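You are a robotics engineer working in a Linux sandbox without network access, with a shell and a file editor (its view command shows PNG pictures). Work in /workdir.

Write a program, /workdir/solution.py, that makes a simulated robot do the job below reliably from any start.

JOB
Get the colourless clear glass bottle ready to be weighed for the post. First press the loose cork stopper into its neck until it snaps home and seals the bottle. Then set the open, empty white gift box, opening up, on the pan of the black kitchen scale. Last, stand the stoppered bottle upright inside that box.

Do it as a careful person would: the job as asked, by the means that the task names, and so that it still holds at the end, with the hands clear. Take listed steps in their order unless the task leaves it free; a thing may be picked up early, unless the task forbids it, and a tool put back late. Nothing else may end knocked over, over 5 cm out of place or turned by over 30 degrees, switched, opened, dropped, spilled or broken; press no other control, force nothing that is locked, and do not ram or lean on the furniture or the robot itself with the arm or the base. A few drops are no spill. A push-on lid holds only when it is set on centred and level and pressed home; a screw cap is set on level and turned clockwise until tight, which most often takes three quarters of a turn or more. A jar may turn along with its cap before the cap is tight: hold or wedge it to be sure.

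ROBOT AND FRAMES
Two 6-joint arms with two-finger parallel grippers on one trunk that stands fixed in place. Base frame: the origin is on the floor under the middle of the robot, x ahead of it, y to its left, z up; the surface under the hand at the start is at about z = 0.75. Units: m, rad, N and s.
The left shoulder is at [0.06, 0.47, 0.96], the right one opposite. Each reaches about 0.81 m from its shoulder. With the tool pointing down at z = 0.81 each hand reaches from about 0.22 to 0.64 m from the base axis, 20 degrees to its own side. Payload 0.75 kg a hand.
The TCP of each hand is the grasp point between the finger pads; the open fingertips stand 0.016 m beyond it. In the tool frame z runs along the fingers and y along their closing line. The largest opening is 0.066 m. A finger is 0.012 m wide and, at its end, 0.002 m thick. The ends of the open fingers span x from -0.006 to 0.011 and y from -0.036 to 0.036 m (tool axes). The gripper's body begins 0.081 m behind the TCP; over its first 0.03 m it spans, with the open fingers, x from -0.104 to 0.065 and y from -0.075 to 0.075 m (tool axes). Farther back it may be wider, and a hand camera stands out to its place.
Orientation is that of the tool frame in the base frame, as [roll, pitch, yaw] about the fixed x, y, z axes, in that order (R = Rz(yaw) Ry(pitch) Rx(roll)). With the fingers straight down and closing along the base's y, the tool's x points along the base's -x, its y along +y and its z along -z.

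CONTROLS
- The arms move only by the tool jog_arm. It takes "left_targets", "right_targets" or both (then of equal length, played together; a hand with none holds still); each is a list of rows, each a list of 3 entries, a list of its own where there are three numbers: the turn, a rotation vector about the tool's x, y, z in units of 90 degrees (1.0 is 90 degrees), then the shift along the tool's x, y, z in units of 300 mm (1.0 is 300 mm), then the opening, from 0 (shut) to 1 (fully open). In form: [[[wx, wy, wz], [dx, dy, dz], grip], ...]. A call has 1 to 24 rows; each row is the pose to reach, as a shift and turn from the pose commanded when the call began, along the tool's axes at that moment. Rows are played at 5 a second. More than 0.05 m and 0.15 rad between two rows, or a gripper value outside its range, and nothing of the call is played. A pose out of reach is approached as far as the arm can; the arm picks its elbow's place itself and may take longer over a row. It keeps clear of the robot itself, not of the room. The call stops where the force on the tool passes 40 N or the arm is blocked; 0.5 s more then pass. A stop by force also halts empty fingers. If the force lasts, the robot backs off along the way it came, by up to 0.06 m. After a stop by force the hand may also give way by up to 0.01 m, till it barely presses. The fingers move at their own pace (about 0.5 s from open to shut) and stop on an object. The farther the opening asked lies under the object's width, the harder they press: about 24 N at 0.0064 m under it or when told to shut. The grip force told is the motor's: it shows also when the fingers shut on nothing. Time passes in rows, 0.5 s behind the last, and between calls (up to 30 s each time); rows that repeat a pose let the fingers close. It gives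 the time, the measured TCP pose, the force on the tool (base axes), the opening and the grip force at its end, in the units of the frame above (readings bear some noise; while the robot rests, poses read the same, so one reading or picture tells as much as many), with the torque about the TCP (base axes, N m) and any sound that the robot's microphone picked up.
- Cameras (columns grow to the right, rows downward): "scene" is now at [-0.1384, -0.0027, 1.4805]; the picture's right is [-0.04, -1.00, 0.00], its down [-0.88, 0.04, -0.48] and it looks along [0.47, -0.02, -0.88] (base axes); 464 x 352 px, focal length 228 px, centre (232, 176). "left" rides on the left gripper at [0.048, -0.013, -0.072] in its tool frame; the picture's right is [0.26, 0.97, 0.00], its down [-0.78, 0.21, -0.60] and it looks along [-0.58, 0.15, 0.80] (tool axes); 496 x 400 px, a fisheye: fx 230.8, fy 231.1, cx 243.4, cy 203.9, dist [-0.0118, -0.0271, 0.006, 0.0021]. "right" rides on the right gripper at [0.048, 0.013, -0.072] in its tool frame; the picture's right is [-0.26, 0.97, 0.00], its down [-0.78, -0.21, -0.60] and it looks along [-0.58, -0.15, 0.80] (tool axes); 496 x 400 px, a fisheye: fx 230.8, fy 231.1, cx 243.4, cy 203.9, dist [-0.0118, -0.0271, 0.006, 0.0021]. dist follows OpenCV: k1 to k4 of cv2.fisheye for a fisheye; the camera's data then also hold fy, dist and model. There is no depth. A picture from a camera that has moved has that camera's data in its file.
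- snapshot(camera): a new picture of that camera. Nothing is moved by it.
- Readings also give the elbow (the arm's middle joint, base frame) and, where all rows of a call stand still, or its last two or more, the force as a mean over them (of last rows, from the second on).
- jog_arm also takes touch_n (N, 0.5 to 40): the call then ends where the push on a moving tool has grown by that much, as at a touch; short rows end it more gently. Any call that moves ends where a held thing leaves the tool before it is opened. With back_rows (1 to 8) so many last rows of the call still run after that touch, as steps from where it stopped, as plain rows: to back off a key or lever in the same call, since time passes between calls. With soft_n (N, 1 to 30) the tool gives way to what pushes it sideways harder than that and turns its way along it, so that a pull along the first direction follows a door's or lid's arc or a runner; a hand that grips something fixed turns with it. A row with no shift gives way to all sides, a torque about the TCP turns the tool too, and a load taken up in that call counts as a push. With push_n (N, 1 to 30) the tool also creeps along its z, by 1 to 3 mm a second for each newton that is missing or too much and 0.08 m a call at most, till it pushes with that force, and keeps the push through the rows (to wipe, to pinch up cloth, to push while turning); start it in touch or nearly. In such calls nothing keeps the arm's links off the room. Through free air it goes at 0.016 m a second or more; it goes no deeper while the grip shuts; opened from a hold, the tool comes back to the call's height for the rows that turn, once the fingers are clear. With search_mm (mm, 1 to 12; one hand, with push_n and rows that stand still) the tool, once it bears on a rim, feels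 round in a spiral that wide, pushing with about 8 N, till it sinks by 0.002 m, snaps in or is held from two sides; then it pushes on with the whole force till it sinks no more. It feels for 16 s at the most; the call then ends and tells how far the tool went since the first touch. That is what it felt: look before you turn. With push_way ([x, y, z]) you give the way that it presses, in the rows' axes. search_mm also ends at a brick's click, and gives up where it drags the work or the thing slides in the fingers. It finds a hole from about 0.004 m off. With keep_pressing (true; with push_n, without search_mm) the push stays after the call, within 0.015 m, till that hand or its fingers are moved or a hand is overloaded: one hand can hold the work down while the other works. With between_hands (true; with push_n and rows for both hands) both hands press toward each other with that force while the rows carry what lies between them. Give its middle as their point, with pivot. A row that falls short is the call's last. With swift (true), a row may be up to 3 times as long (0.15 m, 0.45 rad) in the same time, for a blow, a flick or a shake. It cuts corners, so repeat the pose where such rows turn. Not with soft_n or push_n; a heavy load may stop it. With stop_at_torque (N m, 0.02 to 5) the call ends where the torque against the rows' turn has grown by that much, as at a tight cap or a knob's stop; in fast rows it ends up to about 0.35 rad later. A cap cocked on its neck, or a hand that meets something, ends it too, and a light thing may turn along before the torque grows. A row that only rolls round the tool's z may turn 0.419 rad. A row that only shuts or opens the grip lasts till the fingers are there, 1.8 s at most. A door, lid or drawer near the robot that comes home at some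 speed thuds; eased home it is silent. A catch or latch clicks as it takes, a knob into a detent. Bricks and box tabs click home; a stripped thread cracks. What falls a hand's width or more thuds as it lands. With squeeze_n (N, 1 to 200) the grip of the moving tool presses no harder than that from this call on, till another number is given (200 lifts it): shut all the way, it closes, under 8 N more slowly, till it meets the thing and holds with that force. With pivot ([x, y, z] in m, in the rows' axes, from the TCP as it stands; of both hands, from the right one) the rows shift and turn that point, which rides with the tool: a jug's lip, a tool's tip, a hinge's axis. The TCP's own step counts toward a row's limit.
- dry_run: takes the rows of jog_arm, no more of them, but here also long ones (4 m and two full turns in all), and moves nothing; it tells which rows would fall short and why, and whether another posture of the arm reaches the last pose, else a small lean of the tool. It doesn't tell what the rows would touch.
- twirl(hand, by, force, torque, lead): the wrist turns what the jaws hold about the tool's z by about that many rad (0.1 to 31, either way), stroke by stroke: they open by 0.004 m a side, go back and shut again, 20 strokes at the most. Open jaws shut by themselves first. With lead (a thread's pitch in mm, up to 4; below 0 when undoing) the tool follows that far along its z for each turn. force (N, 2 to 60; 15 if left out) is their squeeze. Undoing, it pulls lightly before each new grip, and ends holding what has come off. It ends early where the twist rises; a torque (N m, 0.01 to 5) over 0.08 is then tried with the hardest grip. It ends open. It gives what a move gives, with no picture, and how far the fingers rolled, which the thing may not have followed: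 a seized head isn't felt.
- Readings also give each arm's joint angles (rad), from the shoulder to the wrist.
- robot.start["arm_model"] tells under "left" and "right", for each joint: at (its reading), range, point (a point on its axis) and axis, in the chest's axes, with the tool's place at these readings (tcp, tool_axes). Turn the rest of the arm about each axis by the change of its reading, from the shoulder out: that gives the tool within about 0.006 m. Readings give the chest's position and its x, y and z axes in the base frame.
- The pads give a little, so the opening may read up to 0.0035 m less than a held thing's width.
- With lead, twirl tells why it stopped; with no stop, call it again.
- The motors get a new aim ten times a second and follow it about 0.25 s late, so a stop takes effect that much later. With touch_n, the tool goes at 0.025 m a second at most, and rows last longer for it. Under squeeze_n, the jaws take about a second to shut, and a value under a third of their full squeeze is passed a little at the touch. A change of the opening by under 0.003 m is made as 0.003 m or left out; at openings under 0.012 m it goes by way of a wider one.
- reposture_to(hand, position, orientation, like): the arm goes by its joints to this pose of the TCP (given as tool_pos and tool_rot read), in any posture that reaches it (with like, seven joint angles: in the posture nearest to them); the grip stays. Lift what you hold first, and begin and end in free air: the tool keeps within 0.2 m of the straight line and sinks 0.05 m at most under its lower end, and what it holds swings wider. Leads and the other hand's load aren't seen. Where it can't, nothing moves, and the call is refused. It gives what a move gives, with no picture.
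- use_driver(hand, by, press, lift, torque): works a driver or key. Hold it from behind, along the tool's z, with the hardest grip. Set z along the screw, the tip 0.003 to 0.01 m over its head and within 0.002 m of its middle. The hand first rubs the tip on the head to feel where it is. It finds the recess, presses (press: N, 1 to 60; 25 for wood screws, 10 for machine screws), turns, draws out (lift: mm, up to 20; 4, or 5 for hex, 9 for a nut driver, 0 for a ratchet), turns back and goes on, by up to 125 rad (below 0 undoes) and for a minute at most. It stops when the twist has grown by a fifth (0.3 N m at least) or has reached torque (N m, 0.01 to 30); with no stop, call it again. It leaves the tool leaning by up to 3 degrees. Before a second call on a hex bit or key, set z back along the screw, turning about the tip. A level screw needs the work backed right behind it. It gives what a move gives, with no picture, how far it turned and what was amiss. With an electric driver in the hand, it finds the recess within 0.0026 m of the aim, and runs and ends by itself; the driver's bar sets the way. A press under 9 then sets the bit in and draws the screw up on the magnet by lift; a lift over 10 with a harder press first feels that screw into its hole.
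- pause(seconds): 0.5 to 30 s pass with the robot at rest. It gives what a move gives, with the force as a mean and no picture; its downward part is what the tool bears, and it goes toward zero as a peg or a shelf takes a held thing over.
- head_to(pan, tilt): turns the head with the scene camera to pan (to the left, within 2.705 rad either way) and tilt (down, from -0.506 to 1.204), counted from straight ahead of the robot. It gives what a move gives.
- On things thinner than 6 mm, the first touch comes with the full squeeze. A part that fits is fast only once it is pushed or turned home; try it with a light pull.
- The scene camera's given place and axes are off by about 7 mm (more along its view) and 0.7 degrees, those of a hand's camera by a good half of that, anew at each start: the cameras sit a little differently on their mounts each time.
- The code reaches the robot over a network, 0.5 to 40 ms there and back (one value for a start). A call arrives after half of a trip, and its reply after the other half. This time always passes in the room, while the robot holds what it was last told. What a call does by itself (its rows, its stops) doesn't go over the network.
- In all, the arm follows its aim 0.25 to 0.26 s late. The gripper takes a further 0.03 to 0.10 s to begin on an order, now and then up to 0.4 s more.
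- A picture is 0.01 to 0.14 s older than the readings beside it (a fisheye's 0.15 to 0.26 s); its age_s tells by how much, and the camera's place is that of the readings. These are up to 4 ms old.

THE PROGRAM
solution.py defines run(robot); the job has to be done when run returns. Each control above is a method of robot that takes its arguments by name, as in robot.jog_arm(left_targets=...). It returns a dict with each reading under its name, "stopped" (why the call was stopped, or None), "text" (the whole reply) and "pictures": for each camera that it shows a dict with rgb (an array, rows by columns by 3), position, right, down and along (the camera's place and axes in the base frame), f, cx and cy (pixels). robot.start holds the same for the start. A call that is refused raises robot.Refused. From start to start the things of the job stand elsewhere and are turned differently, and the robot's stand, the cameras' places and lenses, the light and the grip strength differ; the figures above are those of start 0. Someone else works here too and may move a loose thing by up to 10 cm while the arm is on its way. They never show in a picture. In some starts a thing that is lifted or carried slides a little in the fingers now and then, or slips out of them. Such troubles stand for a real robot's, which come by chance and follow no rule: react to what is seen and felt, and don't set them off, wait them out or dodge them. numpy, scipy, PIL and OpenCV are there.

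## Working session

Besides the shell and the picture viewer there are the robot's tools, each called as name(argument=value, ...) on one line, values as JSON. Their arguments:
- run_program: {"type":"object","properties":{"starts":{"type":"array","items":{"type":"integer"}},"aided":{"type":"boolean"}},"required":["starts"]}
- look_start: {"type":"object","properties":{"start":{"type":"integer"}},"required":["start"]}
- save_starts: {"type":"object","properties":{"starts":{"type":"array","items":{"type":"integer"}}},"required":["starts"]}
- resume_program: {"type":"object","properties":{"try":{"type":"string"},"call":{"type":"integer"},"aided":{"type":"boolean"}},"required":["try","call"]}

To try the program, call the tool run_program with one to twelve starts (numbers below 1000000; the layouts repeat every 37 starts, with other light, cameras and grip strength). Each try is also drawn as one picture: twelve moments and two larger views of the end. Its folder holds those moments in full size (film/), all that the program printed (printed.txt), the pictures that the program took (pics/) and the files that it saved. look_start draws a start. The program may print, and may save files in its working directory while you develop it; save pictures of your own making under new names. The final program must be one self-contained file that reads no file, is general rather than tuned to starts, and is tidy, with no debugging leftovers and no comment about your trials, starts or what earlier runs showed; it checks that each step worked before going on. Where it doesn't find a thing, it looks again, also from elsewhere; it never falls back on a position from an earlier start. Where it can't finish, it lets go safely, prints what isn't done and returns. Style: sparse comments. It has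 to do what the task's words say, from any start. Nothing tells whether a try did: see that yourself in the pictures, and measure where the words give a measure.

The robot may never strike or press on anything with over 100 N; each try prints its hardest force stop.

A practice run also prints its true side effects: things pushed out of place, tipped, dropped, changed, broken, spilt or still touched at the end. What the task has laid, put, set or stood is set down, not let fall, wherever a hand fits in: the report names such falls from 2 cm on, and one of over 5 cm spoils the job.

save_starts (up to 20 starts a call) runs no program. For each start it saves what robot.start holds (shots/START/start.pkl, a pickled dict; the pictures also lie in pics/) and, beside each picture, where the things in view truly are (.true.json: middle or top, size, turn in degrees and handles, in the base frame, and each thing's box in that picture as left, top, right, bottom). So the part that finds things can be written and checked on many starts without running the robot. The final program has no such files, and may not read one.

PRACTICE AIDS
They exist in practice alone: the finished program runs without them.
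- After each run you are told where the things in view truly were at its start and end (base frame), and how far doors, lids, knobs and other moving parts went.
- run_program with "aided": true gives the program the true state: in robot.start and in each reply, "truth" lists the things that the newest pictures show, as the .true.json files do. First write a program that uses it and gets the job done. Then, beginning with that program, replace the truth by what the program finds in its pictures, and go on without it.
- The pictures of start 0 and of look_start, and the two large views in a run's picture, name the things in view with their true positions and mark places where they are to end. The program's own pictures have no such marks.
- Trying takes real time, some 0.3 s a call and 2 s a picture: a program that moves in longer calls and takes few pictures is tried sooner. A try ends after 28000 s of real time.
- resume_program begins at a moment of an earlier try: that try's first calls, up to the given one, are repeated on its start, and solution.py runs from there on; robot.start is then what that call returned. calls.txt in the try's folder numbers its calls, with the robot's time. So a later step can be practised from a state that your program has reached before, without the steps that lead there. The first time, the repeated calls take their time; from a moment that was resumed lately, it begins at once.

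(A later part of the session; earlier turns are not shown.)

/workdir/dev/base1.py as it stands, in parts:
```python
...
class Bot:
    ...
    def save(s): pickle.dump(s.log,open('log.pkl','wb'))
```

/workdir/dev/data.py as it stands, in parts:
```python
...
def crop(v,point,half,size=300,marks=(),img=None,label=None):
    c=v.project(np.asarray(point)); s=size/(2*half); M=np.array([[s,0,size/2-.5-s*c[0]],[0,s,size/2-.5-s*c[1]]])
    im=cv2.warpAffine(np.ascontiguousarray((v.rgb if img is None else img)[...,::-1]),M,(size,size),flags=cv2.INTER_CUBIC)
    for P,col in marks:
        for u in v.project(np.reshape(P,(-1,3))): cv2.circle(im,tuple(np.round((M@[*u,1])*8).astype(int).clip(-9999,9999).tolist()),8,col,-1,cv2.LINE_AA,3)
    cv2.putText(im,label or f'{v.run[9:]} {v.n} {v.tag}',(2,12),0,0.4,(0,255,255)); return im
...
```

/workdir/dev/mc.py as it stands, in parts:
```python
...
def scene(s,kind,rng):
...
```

View /workdir/v/m.png

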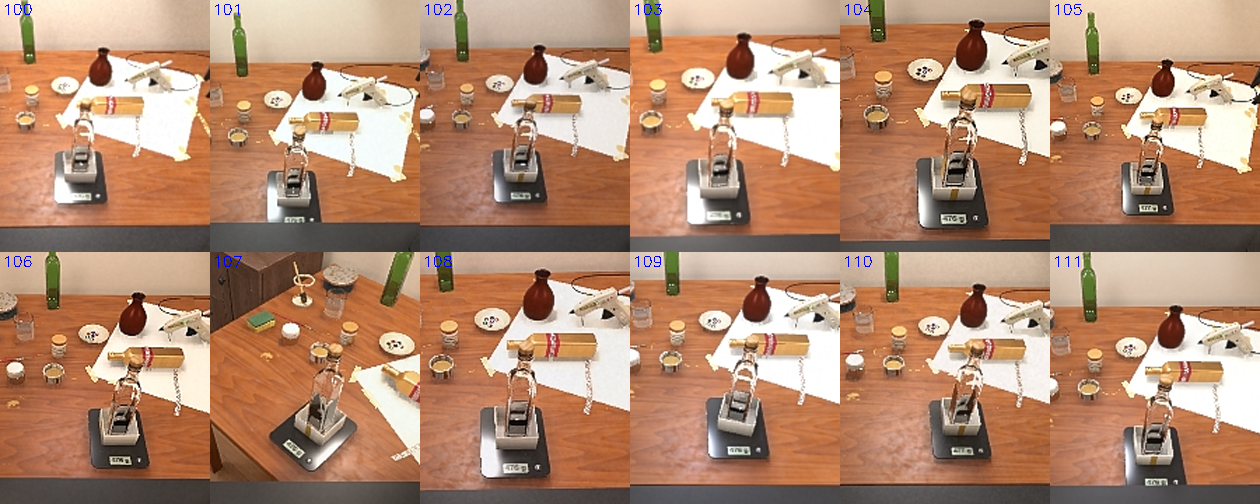

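View /workdir/runs/027_start105/film.png

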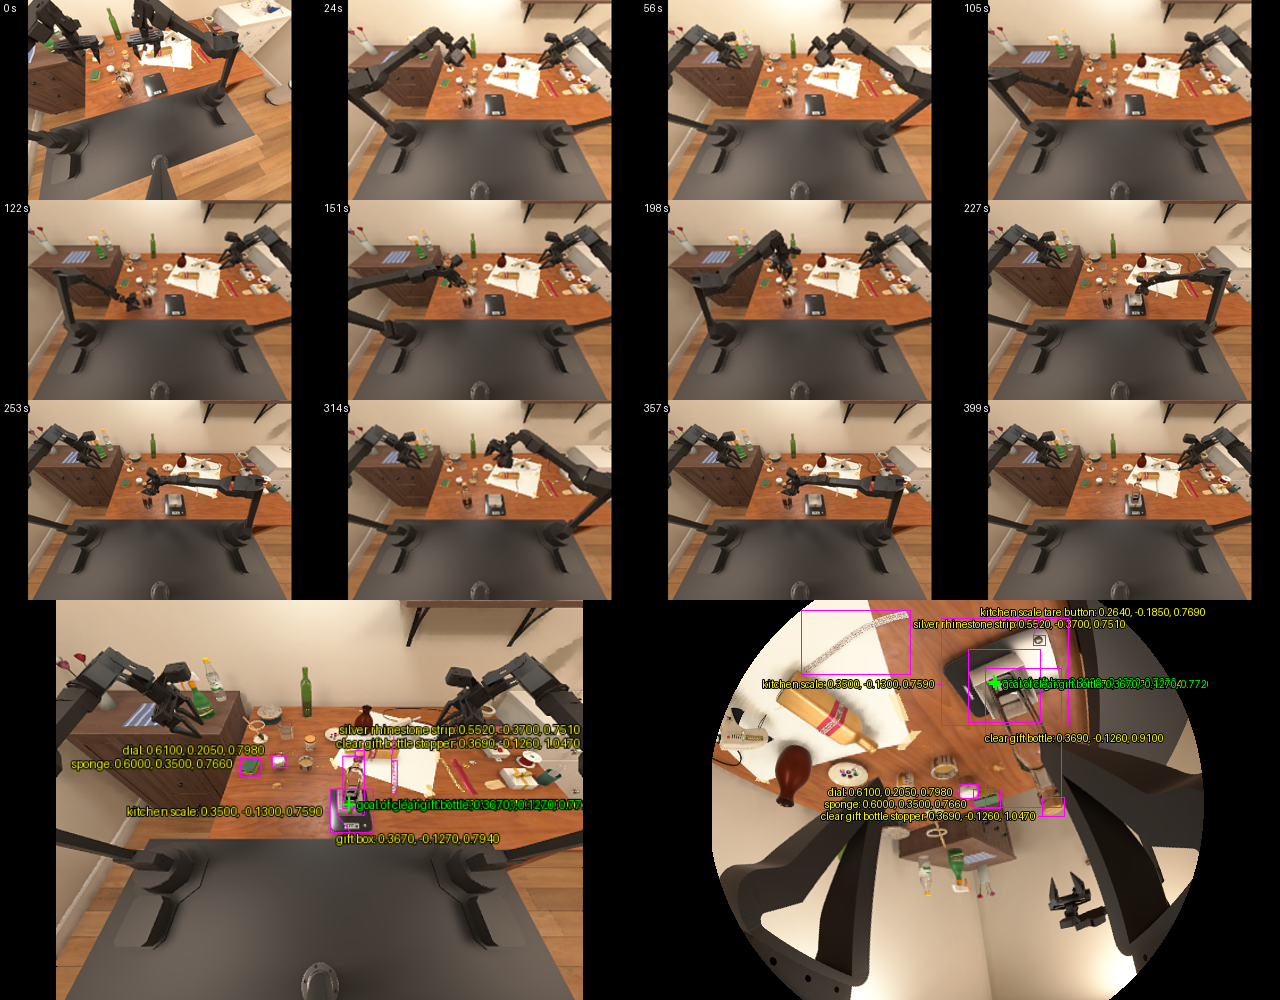

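```bash
cd /workdir && cmp solution.py keep/solution_027.py
```

```text
(no output)
```

run_program(starts=[112,113,114,115,116,117,118,119,120,121,122,123])

```text
start 112: the program ran to its end; ended at 376 s after 296 calls; force stops 0; side effects: none; picture: runs/028_start112/film.png
truly, at the start (base frame, m): clear gift bottle middle [0.344, 0.121, 0.888], turned -27.0 degrees; gift box middle [0.42, 0.01, 0.776], turned -90.0 degrees; kitchen scale pan top [0.318, -0.13, 0.768], turned -90.0 degrees; gift box top [0.42, 0.01, 0.754], turned -90.0 degrees; clear gift bottle stopper middle [0.27, 0.17, 0.764], turned -90.0 degrees; kitchen scale middle [0.3, -0.13, 0.759], turned -90.0 degrees; kitchen scale tare button middle [0.214, -0.185, 0.769], slid to -0.0 (shut 0.0, open 0.002); dial middle [0.56, 0.205, 0.798], turned to 0.0 degrees (shut 0.0, open 355.0); kitchen timer middle [0.56, 0.205, 0.767], turned -80.0 degrees
truly, at the end (base frame, m): clear gift bottle middle [0.323, -0.127, 0.91], turned -2.0 degrees; gift box middle [0.32, -0.13, 0.794], turned 0.0 degrees; kitchen scale pan top [0.318, -0.13, 0.768], turned -90.0 degrees; gift box top [0.32, -0.13, 0.772], turned 0.0 degrees; clear gift bottle stopper middle [0.323, -0.127, 1.047], turned -21.0 degrees; sponge middle [0.55, 0.35, 0.766]; silver rhinestone strip middle [0.502, -0.37, 0.751], its own corners [[0.396, -0.333, 0.751], [0.392, -0.348, 0.751], [0.611, -0.399, 0.751], [0.615, -0.384, 0.751]], 100% lying open; dial middle [0.56, 0.205, 0.798], turned to 0.0 degrees (shut 0.0, open 355.0); kitchen timer middle [0.56, 0.205, 0.767], turned -80.0 degrees; gold bottle middle [0.648, -0.272, 0.782], turned -90.0 degrees; kitchen scale tare button middle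 [0.214, -0.185, 0.769], slid to -0.0 (shut 0.0, open 0.002); kitchen scale middle [0.3, -0.13, 0.759], turned -90.0 degrees
truly, parts that move: kitchen scale tare button slides from 0 (shut) to 2 (open) mm: -0 at the start, -0 to -0 on the way, -0 at the end; dial turns from 0 (shut) to 355 (open) degrees: 0 at the start, 0 to 0 on the way, 0 at the end
Looking again: the box is not where it was.
Done: the corked bottle stands in the box on the scale.

start 113: the program ran to its end; ended at 442 s after 365 calls; force stops 0; side effects: none; picture: runs/028_start113/film.png
truly, at the start (base frame, m): clear gift bottle middle [0.296, 0.019, 0.888], turned 123.0 degrees; gift box middle [0.536, 0.063, 0.776], turned -119.0 degrees; kitchen scale pan top [0.418, -0.13, 0.768], turned -90.0 degrees; gift box top [0.536, 0.063, 0.754], turned -119.0 degrees; clear gift bottle stopper middle [0.37, 0.17, 0.764], turned -90.0 degrees; kitchen scale tare button middle [0.314, -0.185, 0.769], slid to -0.0 (shut 0.0, open 0.002); kitchen scale middle [0.4, -0.13, 0.759], turned -90.0 degrees
truly, at the end (base frame, m): clear gift bottle middle [0.415, -0.127, 0.91], turned 89.0 degrees; gift box middle [0.416, -0.131, 0.794], turned -179.0 degrees; kitchen scale pan top [0.418, -0.13, 0.768], turned -90.0 degrees; gift box top [0.416, -0.131, 0.772], turned -179.0 degrees; clear gift bottle stopper middle [0.415, -0.127, 1.047], turned -109.0 degrees; kitchen scale tare button middle [0.314, -0.185, 0.769], slid to -0.0 (shut 0.0, open 0.002); silver rhinestone strip middle [0.602, -0.37, 0.751], its own corners [[0.496, -0.334, 0.751], [0.492, -0.348, 0.751], [0.711, -0.399, 0.751], [0.715, -0.384, 0.751]], 100% lying open; kitchen scale middle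 [0.4, -0.13, 0.759], turned -90.0 degrees; sponge middle [0.65, 0.35, 0.766]
truly, parts that move: kitchen scale tare button slides from 0 (shut) to 2 (open) mm: -0 at the start, -0 to -0 on the way, -0 at the end; dial turns from 0 (shut) to 355 (open) degrees: 0 at the start, 0 to 0 on the way, 0 at the end
Looking again: the box is not where it was.
Done: the corked bottle stands in the box on the scale.

start 114: the program ran to its end; ended at 356 s after 308 calls; force stops 0; side effects: none; picture: runs/028_start114/film.png
truly, at the start (base frame, m): clear gift bottle middle [0.313, 0.062, 0.888], turned 18.0 degrees; gift box middle [0.488, 0.078, 0.776], turned -10.0 degrees; kitchen scale pan top [0.368, -0.08, 0.768], turned -90.0 degrees; gift box top [0.488, 0.078, 0.754], turned -10.0 degrees; kitchen scale tare button middle [0.264, -0.135, 0.769], slid to -0.0 (shut 0.0, open 0.002); kitchen scale middle [0.35, -0.08, 0.759], turned -90.0 degrees; clear gift bottle stopper middle [0.32, 0.22, 0.764], turned -90.0 degrees
truly, at the end (base frame, m): clear gift bottle middle [0.364, -0.09, 0.91], turned -15.0 degrees; gift box middle [0.37, -0.09, 0.794], turned -15.0 degrees; gift box top [0.37, -0.09, 0.772], turned -15.0 degrees; clear gift bottle stopper middle [0.364, -0.09, 1.047], turned -87.0 degrees; dial middle [0.61, 0.255, 0.798], turned to 0.0 degrees (shut 0.0, open 355.0); silver rhinestone strip middle [0.552, -0.32, 0.751], its own corners [[0.446, -0.283, 0.751], [0.442, -0.298, 0.751], [0.661, -0.349, 0.751], [0.665, -0.334, 0.751]], 100% lying open; sponge middle [0.6, 0.4, 0.766]; kitchen timer middle [0.61, 0.255, 0.767], turned -80.0 degrees; kitchen scale tare button middle [0.264, -0.135, 0.769],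 slid to -0.0 (shut 0.0, open 0.002)
truly, parts that move: kitchen scale tare button slides from 0 (shut) to 2 (open) mm: -0 at the start, -0 to -0 on the way, -0 at the end; dial turns from 0 (shut) to 355 (open) degrees: 0 at the start, 0 to 0 on the way, 0 at the end
Done: the corked bottle stands in the box on the scale.

start 115: the program ran to its end; ended at 324 s after 283 calls; force stops 0; side effects: none; picture: runs/028_start115/film.png
truly, at the start (base frame, m): clear gift bottle middle [0.258, 0.101, 0.888], turned -65.0 degrees; gift box middle [0.46, 0.093, 0.776], turned 9.0 degrees; kitchen scale pan top [0.318, -0.13, 0.768], turned -90.0 degrees; gift box top [0.46, 0.093, 0.754], turned 9.0 degrees; clear gift bottle stopper middle [0.27, 0.17, 0.764], turned -90.0 degrees; dial middle [0.56, 0.205, 0.798], turned to 0.0 degrees (shut 0.0, open 355.0)
truly, at the end (base frame, m): clear gift bottle middle [0.315, -0.136, 0.91], turned -85.0 degrees; gift box middle [0.32, -0.131, 0.794], turned 90.0 degrees; kitchen scale pan top [0.318, -0.13, 0.768], turned -90.0 degrees; gift box top [0.32, -0.131, 0.772], turned 90.0 degrees; clear gift bottle stopper middle [0.315, -0.136, 1.047], turned -67.0 degrees; silver rhinestone strip middle [0.502, -0.37, 0.751], its own corners [[0.396, -0.333, 0.751], [0.392, -0.348, 0.751], [0.611, -0.399, 0.751], [0.615, -0.384, 0.751]], 100% lying open; sponge middle [0.55, 0.35, 0.766]; dial middle [0.56, 0.205, 0.798], turned to 0.0 degrees (shut 0.0, open 355.0); gold bottle middle [0.648, -0.272, 0.782], turned -90.0 degrees; kitchen timer middle [0.56, 0.205, 0.767], turned -80.0 degrees; kitchen scale tare button middle [0.214, -0.185, 0.769], slid to -0.0 (shut 0.0, open 0.002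); kitchen scale middle [0.3, -0.13, 0.759], turned -90.0 degrees
truly, parts that move: dial turns from 0 (shut) to 355 (open) degrees: 0 at the start, 0 to 0 on the way, 0 at the end; kitchen scale tare button slides from 0 (shut) to 2 (open) mm: -0 at the start, -0 to -0 on the way, -0 at the end
Done: the corked bottle stands in the box on the scale.

start 116: the program ran to its end; ended at 507 s after 401 calls; force stops 0; side effects: none; picture: runs/028_start116/film.png
truly, at the start (base frame, m): clear gift bottle middle [0.227, 0.058, 0.888], turned -77.0 degrees; gift box middle [0.474, 0.112, 0.776], turned 166.0 degrees; kitchen scale pan top [0.368, -0.08, 0.768], turned -90.0 degrees; gift box top [0.474, 0.112, 0.754], turned 166.0 degrees; clear gift bottle stopper middle [0.32, 0.22, 0.764], turned -90.0 degrees; kitchen scale tare button middle [0.264, -0.135, 0.769], slid to -0.0 (shut 0.0, open 0.002); kitchen scale middle [0.35, -0.08, 0.759], turned -90.0 degrees
truly, at the end (base frame, m): clear gift bottle middle [0.371, -0.075, 0.91], turned -92.0 degrees; gift box middle [0.371, -0.076, 0.794], turned 179.0 degrees; kitchen scale pan top [0.367, -0.081, 0.768], turned -91.0 degrees; gift box top [0.371, -0.076, 0.772], turned 179.0 degrees; clear gift bottle stopper middle [0.371, -0.075, 1.047], turned -74.0 degrees; silver rhinestone strip middle [0.552, -0.32, 0.751], its own corners [[0.446, -0.283, 0.751], [0.442, -0.298, 0.751], [0.661, -0.349, 0.751], [0.665, -0.334, 0.751]], 100% lying open; dial middle [0.61, 0.255, 0.798], turned to 0.0 degrees (shut 0.0, open 355.0); sponge middle [0.6, 0.4, 0.766]; kitchen timer middle [0.61, 0.255, 0.767], turned -80.0 degrees; kitchen scale tare button middle [0.263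, -0.135, 0.769], slid to -0.0 (shut 0.0, open 0.002)
truly, parts that move: kitchen scale tare button slides from 0 (shut) to 2 (open) mm: -0 at the start, -0 to -0 on the way, -0 at the end; dial turns from 0 (shut) to 355 (open) degrees: 0 at the start, 0 to 0 on the way, 0 at the end
Looking again: stopped in row 4 (left hand): the held thing left the tool.
Looking again: stopped in row 12 (left hand): the held thing left the tool.
Done: the corked bottle stands in the box on the scale.

start 117: the program ran to its end; ended at 291 s after 236 calls; force stops 0; side effects: none; picture: runs/028_start117/film.png
truly, at the start (base frame, m): clear gift bottle middle [0.393, 0.171, 0.888], turned -45.0 degrees; gift box middle [0.434, 0.033, 0.776], turned -17.0 degrees; kitchen scale pan top [0.368, -0.13, 0.768], turned -90.0 degrees; gift box top [0.434, 0.033, 0.754], turned -17.0 degrees; clear gift bottle stopper middle [0.32, 0.17, 0.764], turned -90.0 degrees; kitchen scale middle [0.35, -0.13, 0.759], turned -90.0 degrees; kitchen scale tare button middle [0.264, -0.185, 0.769], slid to -0.0 (shut 0.0, open 0.002)
truly, at the end (base frame, m): clear gift bottle middle [0.37, -0.125, 0.91], turned -90.0 degrees; gift box middle [0.371, -0.124, 0.794], turned 0.0 degrees; kitchen scale pan top [0.368, -0.13, 0.768], turned -90.0 degrees; gift box top [0.371, -0.124, 0.772], turned 0.0 degrees; clear gift bottle stopper middle [0.37, -0.125, 1.047], turned 144.0 degrees; silver rhinestone strip middle [0.552, -0.37, 0.751], its own corners [[0.446, -0.333, 0.751], [0.442, -0.348, 0.751], [0.661, -0.399, 0.751], [0.665, -0.384, 0.751]], 100% lying open; sponge middle [0.6, 0.35, 0.766]; dial middle [0.61, 0.205, 0.798], turned to 0.0 degrees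 (shut 0.0, open 355.0); kitchen scale tare button middle [0.264, -0.185, 0.769], slid to -0.0 (shut 0.0, open 0.002); kitchen scale middle [0.35, -0.13, 0.759], turned -90.0 degrees; kitchen timer middle [0.61, 0.205, 0.767], turned -80.0 degrees
truly, parts that move: kitchen scale tare button slides from 0 (shut) to 2 (open) mm: -0 at the start, -0 to -0 on the way, -0 at the end; dial turns from 0 (shut) to 355 (open) degrees: 0 at the start, 0 to 0 on the way, 0 at the end
Done: the corked bottle stands in the box on the scale.

start 118: the program ran to its end; ended at 478 s after 375 calls; force stops 0; side effects: none; picture: runs/028_start118/film.png
truly, at the start (base frame, m): clear gift bottle middle [0.403, 0.152, 0.888], turned 168.0 degrees; gift box middle [0.432, 0.023, 0.776], turned 176.0 degrees; kitchen scale pan top [0.368, -0.13, 0.768], turned -90.0 degrees; gift box top [0.432, 0.023, 0.754], turned 176.0 degrees; clear gift bottle stopper middle [0.32, 0.17, 0.764], turned -90.0 degrees; kitchen scale tare button middle [0.264, -0.185, 0.769], slid to -0.0 (shut 0.0, open 0.002); kitchen scale middle [0.35, -0.13, 0.759], turned -90.0 degrees
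truly, at the end (base frame, m): clear gift bottle middle [0.374, -0.135, 0.91], turned 177.0 degrees; gift box middle [0.368, -0.13, 0.794], turned 180.0 degrees; kitchen scale pan top [0.368, -0.13, 0.768], turned -90.0 degrees; gift box top [0.368, -0.13, 0.772], turned 180.0 degrees; clear gift bottle stopper middle [0.374, -0.135, 1.047], turned -166.0 degrees; silver rhinestone strip middle [0.552, -0.37, 0.751], its own corners [[0.446, -0.333, 0.751], [0.442, -0.348, 0.751], [0.661, -0.399, 0.751], [0.665, -0.384, 0.751]], 100% lying open; sponge middle [0.6, 0.35, 0.766]; kitchen scale tare button middle [0.264, -0.185, 0.769], slid to -0.0 (shut 0.0, open 0.002); dial middle [0.61, 0.205, 0.798], turned to 0.0 degrees (shut 0.0, open 355.0); kitchen scale middle [0.35, -0.13, 0.759], turned -90.0 degrees; kitchen timer middle [0.61, 0.205, 0.767], turned -80.0 degrees
truly, parts that move: kitchen scale tare button slides from 0 (shut) to 2 (open) mm: -0 at the start, -0 to -0 on the way, -0 at the end; dial turns from 0 (shut) to 355 (open) degrees: 0 at the start, 0 to 0 on the way, 0 at the end
Looking again: the cork does not sit well in the fingers.
Done: the corked bottle stands in the box on the scale.

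start 119: the program ran to its end; ended at 414 s after 350 calls; force stops 0; side effects: none; picture: runs/028_start119/film.png
truly, at the start (base frame, m): clear gift bottle middle [0.372, 0.073, 0.888], turned -99.0 degrees; gift box middle [0.491, 0.072, 0.776], turned 90.0 degrees; kitchen scale pan top [0.418, -0.13, 0.768], turned -90.0 degrees; clear gift bottle stopper middle [0.37, 0.17, 0.764], turned -90.0 degrees; kitchen scale tare button middle [0.314, -0.185, 0.769], slid to -0.0 (shut 0.0, open 0.002); kitchen scale middle [0.4, -0.13, 0.759], turned -90.0 degrees
truly, at the end (base frame, m): clear gift bottle middle [0.417, -0.127, 0.91], turned -90.0 degrees; gift box middle [0.416, -0.129, 0.794], turned 90.0 degrees; kitchen scale pan top [0.418, -0.13, 0.768], turned -90.0 degrees; gift box top [0.416, -0.129, 0.772], turned 90.0 degrees; clear gift bottle stopper middle [0.417, -0.127, 1.047], turned -35.0 degrees; kitchen scale tare button middle [0.314, -0.185, 0.769], slid to -0.0 (shut 0.0, open 0.002); silver rhinestone strip middle [0.602, -0.37, 0.751], its own corners [[0.496, -0.334, 0.751], [0.492, -0.348, 0.751], [0.711, -0.399, 0.751], [0.715, -0.384, 0.751]], 100% lying open; kitchen scale middle [0.4, -0.13, 0.759], turned -90.0 degrees; sponge middle [0.65, 0.35, 0.766]
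truly, parts that move: kitchen scale tare button slides from 0 (shut) to 2 (open) mm: -0 at the start, -0 to -0 on the way, -0 at the end; dial turns from 0 (shut) to 355 (open) degrees: 0 at the start, 0 to 0 on the way, 0 at the end
Looking again: the box is not where it was.
Done: the corked bottle stands in the box on the scale.

start 120: the program ran to its end; ended at 516 s after 416 calls; force stops 3, the hardest at 40 N; side effects: none; picture: runs/028_start120/film.png
truly, at the start (base frame, m): clear gift bottle middle [0.397, 0.131, 0.888], turned -91.0 degrees; gift box middle [0.476, 0.029, 0.776], turned 102.0 degrees; kitchen scale pan top [0.368, -0.13, 0.768], turned -90.0 degrees; gift box top [0.476, 0.029, 0.754], turned 102.0 degrees; clear gift bottle stopper middle [0.32, 0.17, 0.764], turned -90.0 degrees; kitchen scale middle [0.35, -0.13, 0.759], turned -90.0 degrees; kitchen scale tare button middle [0.264, -0.185, 0.769], slid to -0.0 (shut 0.0, open 0.002)
truly, at the end (base frame, m): clear gift bottle middle [0.367, -0.131, 0.91], turned -89.0 degrees; gift box middle [0.366, -0.129, 0.794], turned 90.0 degrees; kitchen scale pan top [0.368, -0.13, 0.768], turned -90.0 degrees; gift box top [0.366, -0.129, 0.772], turned 90.0 degrees; clear gift bottle stopper middle [0.367, -0.131, 1.047], turned -71.0 degrees; sponge middle [0.6, 0.35, 0.766]; dial middle [0.61, 0.205, 0.798], turned to 0.0 degrees (shut 0.0, open 355.0); silver rhinestone strip middle [0.552, -0.37, 0.751], its own corners [[0.446, -0.333, 0.751], [0.442, -0.348, 0.751], [0.661, -0.399, 0.751], [0.665, -0.384, 0.751]], 100% lying open; kitchen scale tare button middle [0.264, -0.185, 0.769], slid to -0.0 (shut 0.0, open 0.002); kitchen timer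 middle [0.61, 0.205, 0.767], turned -80.0 degrees; kitchen scale middle [0.35, -0.13, 0.759], turned -90.0 degrees
truly, parts that move: kitchen scale tare button slides from 0 (shut) to 2 (open) mm: -0 at the start, -0 to -0 on the way, -0 at the end; dial turns from 0 (shut) to 355 (open) degrees: 0 at the start, 0 to 0 on the way, 0 at the end
Looking again: the cork did not snap home.
Looking again: the bottle is not where it was.
Done: the corked bottle stands in the box on the scale.

start 121: the program ran to its end; ended at 583 s after 484 calls; force stops 0; side effects: none; picture: runs/028_start121/film.png
truly, at the start (base frame, m): clear gift bottle middle [0.388, 0.091, 0.888], turned 170.0 degrees; gift box middle [0.505, 0.087, 0.776], turned 8.0 degrees; kitchen scale pan top [0.368, -0.13, 0.768], turned -90.0 degrees; clear gift bottle stopper middle [0.32, 0.17, 0.764], turned -90.0 degrees; kitchen scale middle [0.35, -0.13, 0.759], turned -90.0 degrees; kitchen scale tare button middle [0.264, -0.185, 0.769], slid to -0.0 (shut 0.0, open 0.002); dial middle [0.61, 0.205, 0.798], turned to 0.0 degrees (shut 0.0, open 355.0)
truly, at the end (base frame, m): clear gift bottle middle [0.366, -0.131, 0.91], turned 179.0 degrees; gift box middle [0.366, -0.131, 0.794], turned 0.0 degrees; kitchen scale pan top [0.368, -0.13, 0.768], turned -90.0 degrees; gift box top [0.366, -0.131, 0.772], turned 0.0 degrees; clear gift bottle stopper middle [0.366, -0.131, 1.047], turned -37.0 degrees; silver rhinestone strip middle [0.552, -0.37, 0.751], its own corners [[0.446, -0.333, 0.751], [0.442, -0.348, 0.751], [0.661, -0.399, 0.751], [0.665, -0.384, 0.751]], 100% lying open; sponge middle [0.6, 0.35, 0.766]; kitchen scale tare button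 middle [0.264, -0.185, 0.769], slid to -0.0 (shut 0.0, open 0.002); dial middle [0.61, 0.205, 0.798], turned to 0.0 degrees (shut 0.0, open 355.0); kitchen scale middle [0.35, -0.13, 0.759], turned -90.0 degrees; kitchen timer middle [0.61, 0.205, 0.767], turned -80.0 degrees
truly, parts that move: kitchen scale tare button slides from 0 (shut) to 2 (open) mm: -0 at the start, -0 to -0 on the way, -0 at the end; dial turns from 0 (shut) to 355 (open) degrees: 0 at the start, 0 to 0 on the way, 0 at the end
Looking again: the box is not where it was.
Looking again: stopped in row 10 (right hand): the held thing left the tool.
Done: the corked bottle stands in the box on the scale.

start 122: the program ran to its end; ended at 365 s after 306 calls; force stops 0; side effects: none; picture: runs/028_start122/film.png
truly, at the start (base frame, m): clear gift bottle middle [0.437, 0.136, 0.888], turned 171.0 degrees; gift box middle [0.505, 0.03, 0.776], turned -170.0 degrees; kitchen scale pan top [0.418, -0.13, 0.768], turned -90.0 degrees; gift box top [0.505, 0.03, 0.754], turned -170.0 degrees; kitchen scale tare button middle [0.314, -0.185, 0.769], slid to -0.0 (shut 0.0, open 0.002); kitchen scale middle [0.4, -0.13, 0.759], turned -90.0 degrees; clear gift bottle stopper middle [0.37, 0.17, 0.764], turned -90.0 degrees
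truly, at the end (base frame, m): clear gift bottle middle [0.422, -0.132, 0.91], turned 172.0 degrees; gift box middle [0.422, -0.129, 0.794], turned 180.0 degrees; kitchen scale pan top [0.418, -0.13, 0.768], turned -90.0 degrees; gift box top [0.422, -0.129, 0.772], turned 180.0 degrees; clear gift bottle stopper middle [0.422, -0.132, 1.047], turned -98.0 degrees; kitchen scale tare button middle [0.314, -0.185, 0.769], slid to -0.0 (shut 0.0, open 0.002); kitchen scale middle [0.4, -0.13, 0.759], turned -90.0 degrees; silver rhinestone strip middle [0.602, -0.37, 0.751], its own corners [[0.496, -0.334, 0.751], [0.492, -0.348, 0.751], [0.711, -0.399, 0.751], [0.715, -0.384, 0.751]], 100% lying open; sponge middle [0.65, 0.35, 0.766]; dial middle [0.66, 0.205, 0.798], turned to 0.0 degrees (shut 0.0, open 355.0)
truly, parts that move: kitchen scale tare button slides from 0 (shut) to 2 (open) mm: -0 at the start, -0 to -0 on the way, -0 at the end; dial turns from 0 (shut) to 355 (open) degrees: 0 at the start, 0 to 0 on the way, 0 at the end
Done: the corked bottle stands in the box on the scale.

start 123: the program ran to its end; ended at 277 s after 241 calls; force stops 0; side effects: none; picture: runs/028_start123/film.png
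truly, at the start (base frame, m): clear gift bottle middle [0.281, 0.107, 0.888], turned 98.0 degrees; gift box middle [0.5, 0.069, 0.776], turned -99.0 degrees; kitchen scale pan top [0.368, -0.13, 0.768], turned -90.0 degrees; gift box top [0.5, 0.069, 0.754], turned -99.0 degrees; clear gift bottle stopper middle [0.32, 0.17, 0.764], turned -90.0 degrees; kitchen scale middle [0.35, -0.13, 0.759], turned -90.0 degrees; kitchen scale tare button middle [0.264, -0.185, 0.769], slid to -0.0 (shut 0.0, open 0.002)
truly, at the end (base frame, m): clear gift bottle middle [0.369, -0.131, 0.91], turned 91.0 degrees; gift box middle [0.369, -0.132, 0.794], turned -90.0 degrees; kitchen scale pan top [0.368, -0.13, 0.768], turned -90.0 degrees; gift box top [0.369, -0.132, 0.772], turned -90.0 degrees; clear gift bottle stopper middle [0.369, -0.131, 1.047], turned -35.0 degrees; silver rhinestone strip middle [0.552, -0.37, 0.751], its own corners [[0.446, -0.333, 0.751], [0.442, -0.348, 0.751], [0.661, -0.399, 0.751], [0.665, -0.384, 0.751]], 100% lying open; sponge middle [0.6, 0.35, 0.766]; kitchen scale tare button middle [0.264, -0.185, 0.769], slid to -0.0 (shut 0.0, open 0.002); dial middle [0.61, 0.205, 0.798], turned to 0.0 degrees (shut 0.0, open 355.0); kitchen scale middle [0.35, -0.13, 0.759], turned -90.0 degrees; kitchen timer middle [0.61, 0.205, 0.767], turned -80.0 degrees
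truly, parts that move: kitchen scale tare button slides from 0 (shut) to 2 (open) mm: -0 at the start, -0 to -0 on the way, -0 at the end; dial turns from 0 (shut) to 355 (open) degrees: 0 at the start, 0 to 0 on the way, 0 at the end
Done: the corked bottle stands in the box on the scale.
```

```bash
cd /workdir && cmp solution.py keep/solution_027.py && echo same && ls runs | tail -15 && for s in 116 120 121; do echo == $s; cat runs/028_start$s/printed.txt; ls runs/028_start$s; done
```

```text
same
027_start109
027_start110
027_start111
028_start112
028_start113
028_start114
028_start115
028_start116
028_start117
028_start118
028_start119
028_start120
028_start121
028_start122
028_start123
== 116
Looking again: stopped in row 4 (left hand): the held thing left the tool.
Looking again: stopped in row 12 (left hand): the held thing left the tool.
Done: the corked bottle stands in the box on the scale.
calls.txt
film
film.png
pics
printed.txt
solution.py
== 120
Looking again: the cork did not snap home.
Looking again: the bottle is not where it was.
Done: the corked bottle stands in the box on the scale.
calls.txt
film
film.png
pics
printed.txt
solution.py
== 121
Looking again: the box is not where it was.
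Looking again: stopped in row 10 (right hand): the held thing left the tool.
Done: the corked bottle stands in the box on the scale.
calls.txt
film
film.png
pics
printed.txt
solution.py
```

View /workdir/runs/028_start116/film.png

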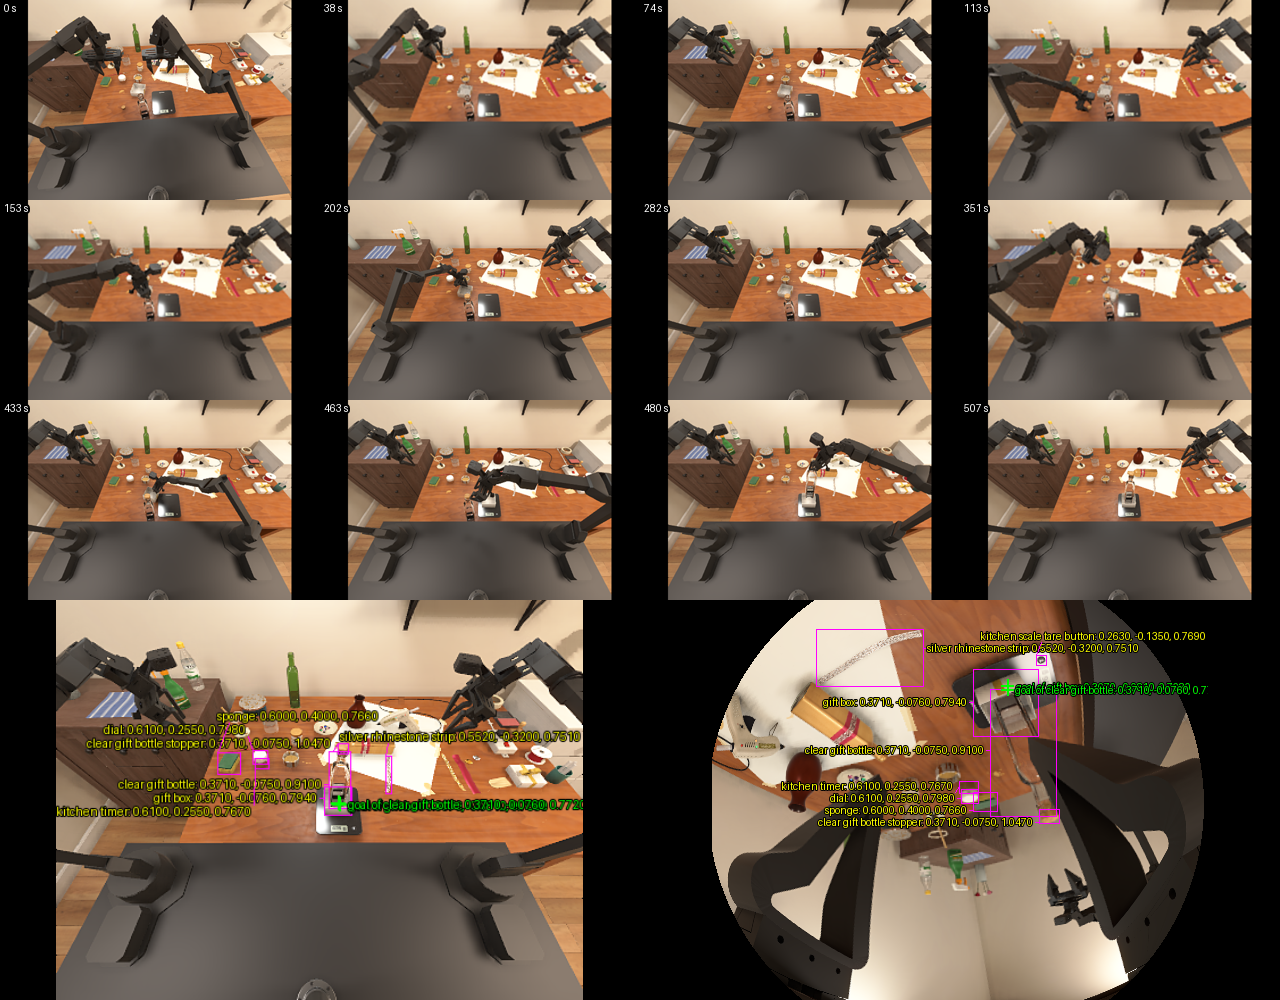

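View /workdir/runs/028_start120/film.png

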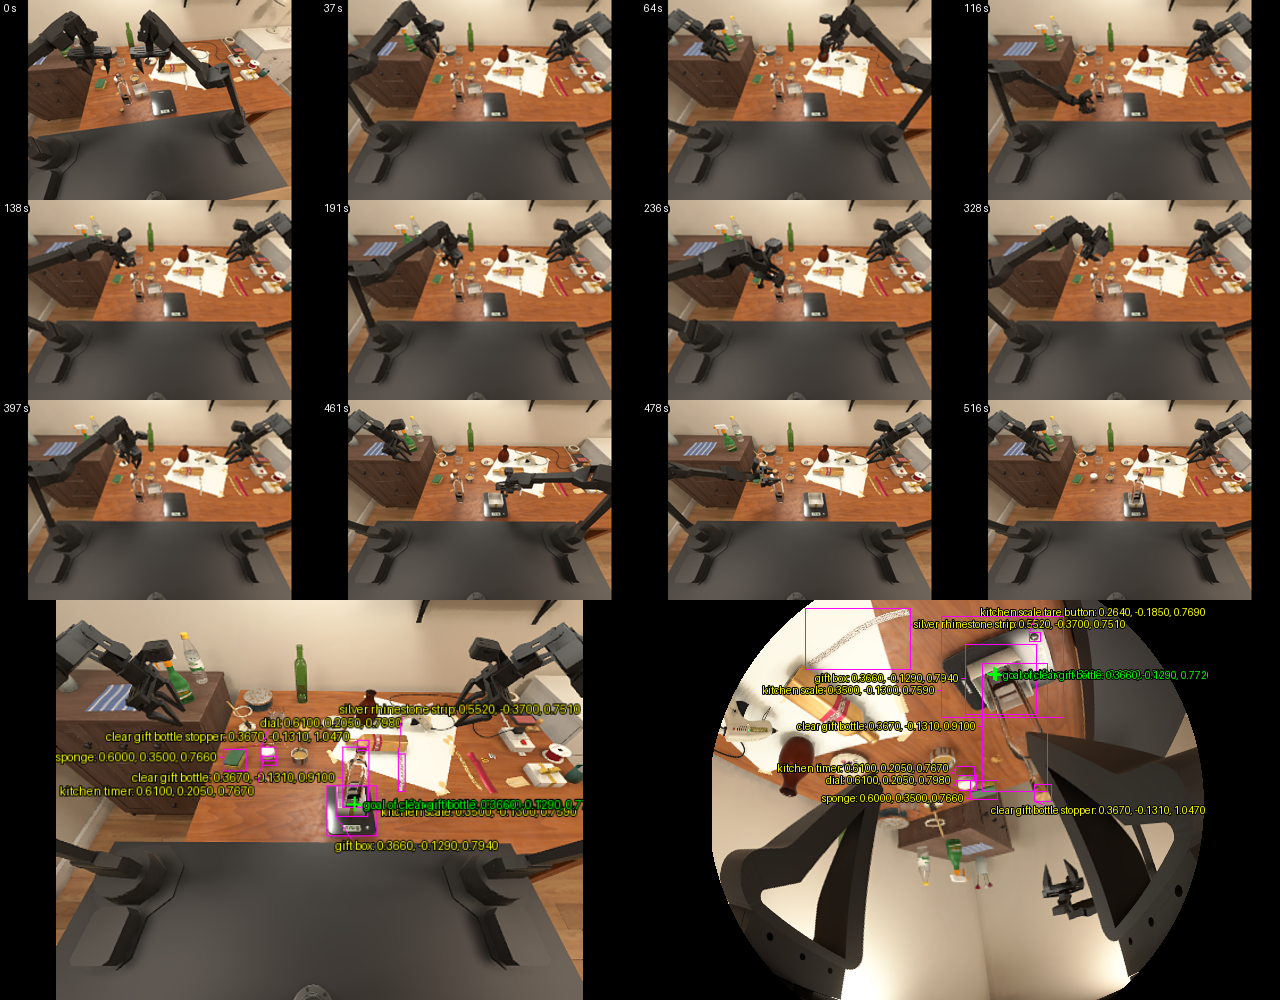

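View /workdir/runs/028_start121/film.png

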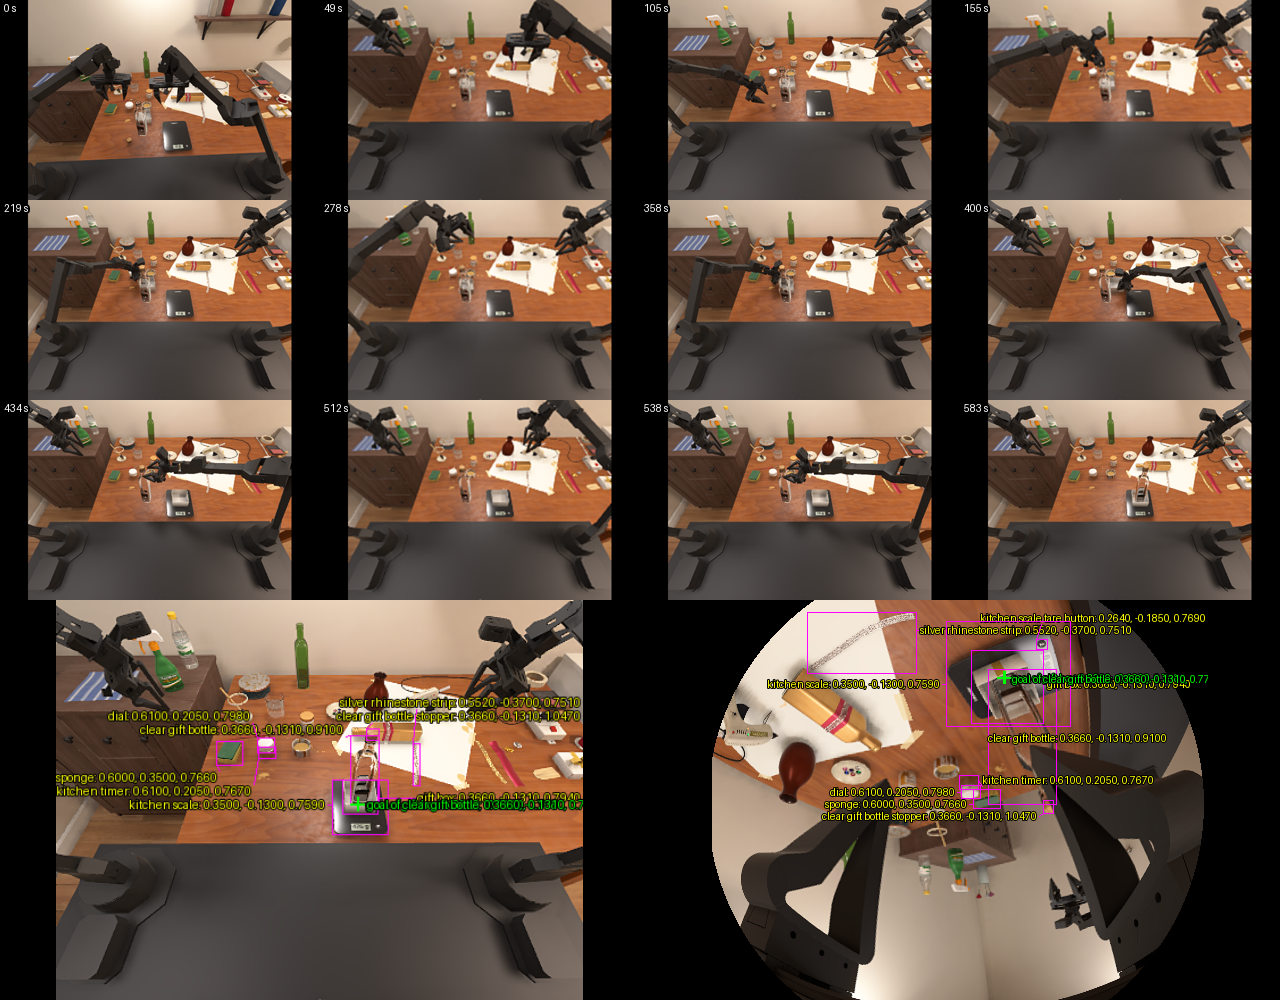

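```bash
cd /workdir && for s in 116 120 121; do echo == $s; wc -l runs/028_start$s/calls.txt; grep -n -i -E "stop|left the|thud|click|snap" runs/028_start$s/calls.txt | cut -c1-220 | head -20; done; head -12 runs/028_start116/calls.txt | cut -c1-200; ls runs/028_start116/film; ls runs/028_start116/pics | wc -l
```

```text
== 116
401 runs/028_start116/calls.txt
7:7 11.9 s snapshot
10:10 15.2 s snapshot
13:13 18.2 s snapshot
17:17 26.6 s snapshot
21:21 34.3 s snapshot
24:24 38.7 s snapshot
27:27 41.8 s snapshot
30:30 44.9 s snapshot
33:33 47.8 s snapshot
36:36 50.9 s snapshot
40:40 59.3 s snapshot
44:44 66.9 s snapshot
47:47 71.3 s snapshot
50:50 74.3 s snapshot
51:51 74.4 s snapshot
54:54 103.4 s snapshot
55:55 103.6 s snapshot
56:56 103.7 s snapshot
59:59 106.2 s snapshot
60:60 106.5 s snapshot
== 120
416 runs/028_start120/calls.txt
7:7 12.1 s snapshot
10:10 15.0 s snapshot
13:13 17.9 s snapshot
17:17 26.3 s snapshot
21:21 33.8 s snapshot
24:24 38.2 s snapshot
27:27 41.1 s snapshot
30:30 44.0 s snapshot
33:33 47.1 s snapshot
36:36 50.0 s snapshot
40:40 58.2 s snapshot
44:44 65.7 s snapshot
47:47 69.9 s snapshot
50:50 72.9 s snapshot
51:51 73.0 s snapshot
54:54 106.7 s snapshot
55:55 106.8 s snapshot
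56:56 106.9 s snapshot
59:59 109.3 s snapshot
60:60 109.5 s snapshot
== 121
484 runs/028_start121/calls.txt
7:7 12.1 s snapshot
10:10 15.1 s snapshot
13:13 18.0 s snapshot
17:17 26.3 s snapshot
21:21 33.9 s snapshot
24:24 38.3 s snapshot
27:27 41.2 s snapshot
30:30 44.2 s snapshot
33:33 47.4 s snapshot
36:36 50.4 s snapshot
40:40 58.9 s snapshot
44:44 66.4 s snapshot
47:47 71.0 s snapshot
50:50 74.0 s snapshot
51:51 74.1 s snapshot
54:54 104.9 s snapshot
55:55 105.0 s snapshot
56:56 105.1 s snapshot
59:59 107.6 s snapshot
60:60 107.8 s snapshot
1 1.1 s head_to
2 2.3 s jog_arm
3 5.8 s jog_arm
4 9.0 s jog_arm
5 10.9 s jog_arm
6 11.9 s pause
7 11.9 s snapshot
8 14.1 s jog_arm
9 15.2 s pause
10 15.2 s snapshot
11 17.1 s jog_arm
12 18.2 s pause
00_0s.png
01_38s.png
02_74s.png
03_113s.png
04_153s.png
05_202s.png
06_282s.png
07_351s.png
08_433s.png
09_463s.png
10_480s.png
11_507s.png
224
```

```bash
cd /workdir && python3 - <<'E'
from PIL import Image, ImageDraw
import glob
W=Image.new('RGB',(4*400,3*400))
for i,s in enumerate(range(112,124)):
    f=sorted(glob.glob(f'runs/028_start{s}/pics/*scene.png'))[-1]
    im=Image.open(f).convert('RGB').crop((185,90,345,250)).resize((400,400),Image.LANCZOS)
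    ImageDraw.Draw(im).text((5,5),str(s),fill=(255,255,0))
    W.paste(im,((i%4)*400,(i//4)*400))
W.save('/tmp/ends028.png')
E
```

```text
(no output)
```

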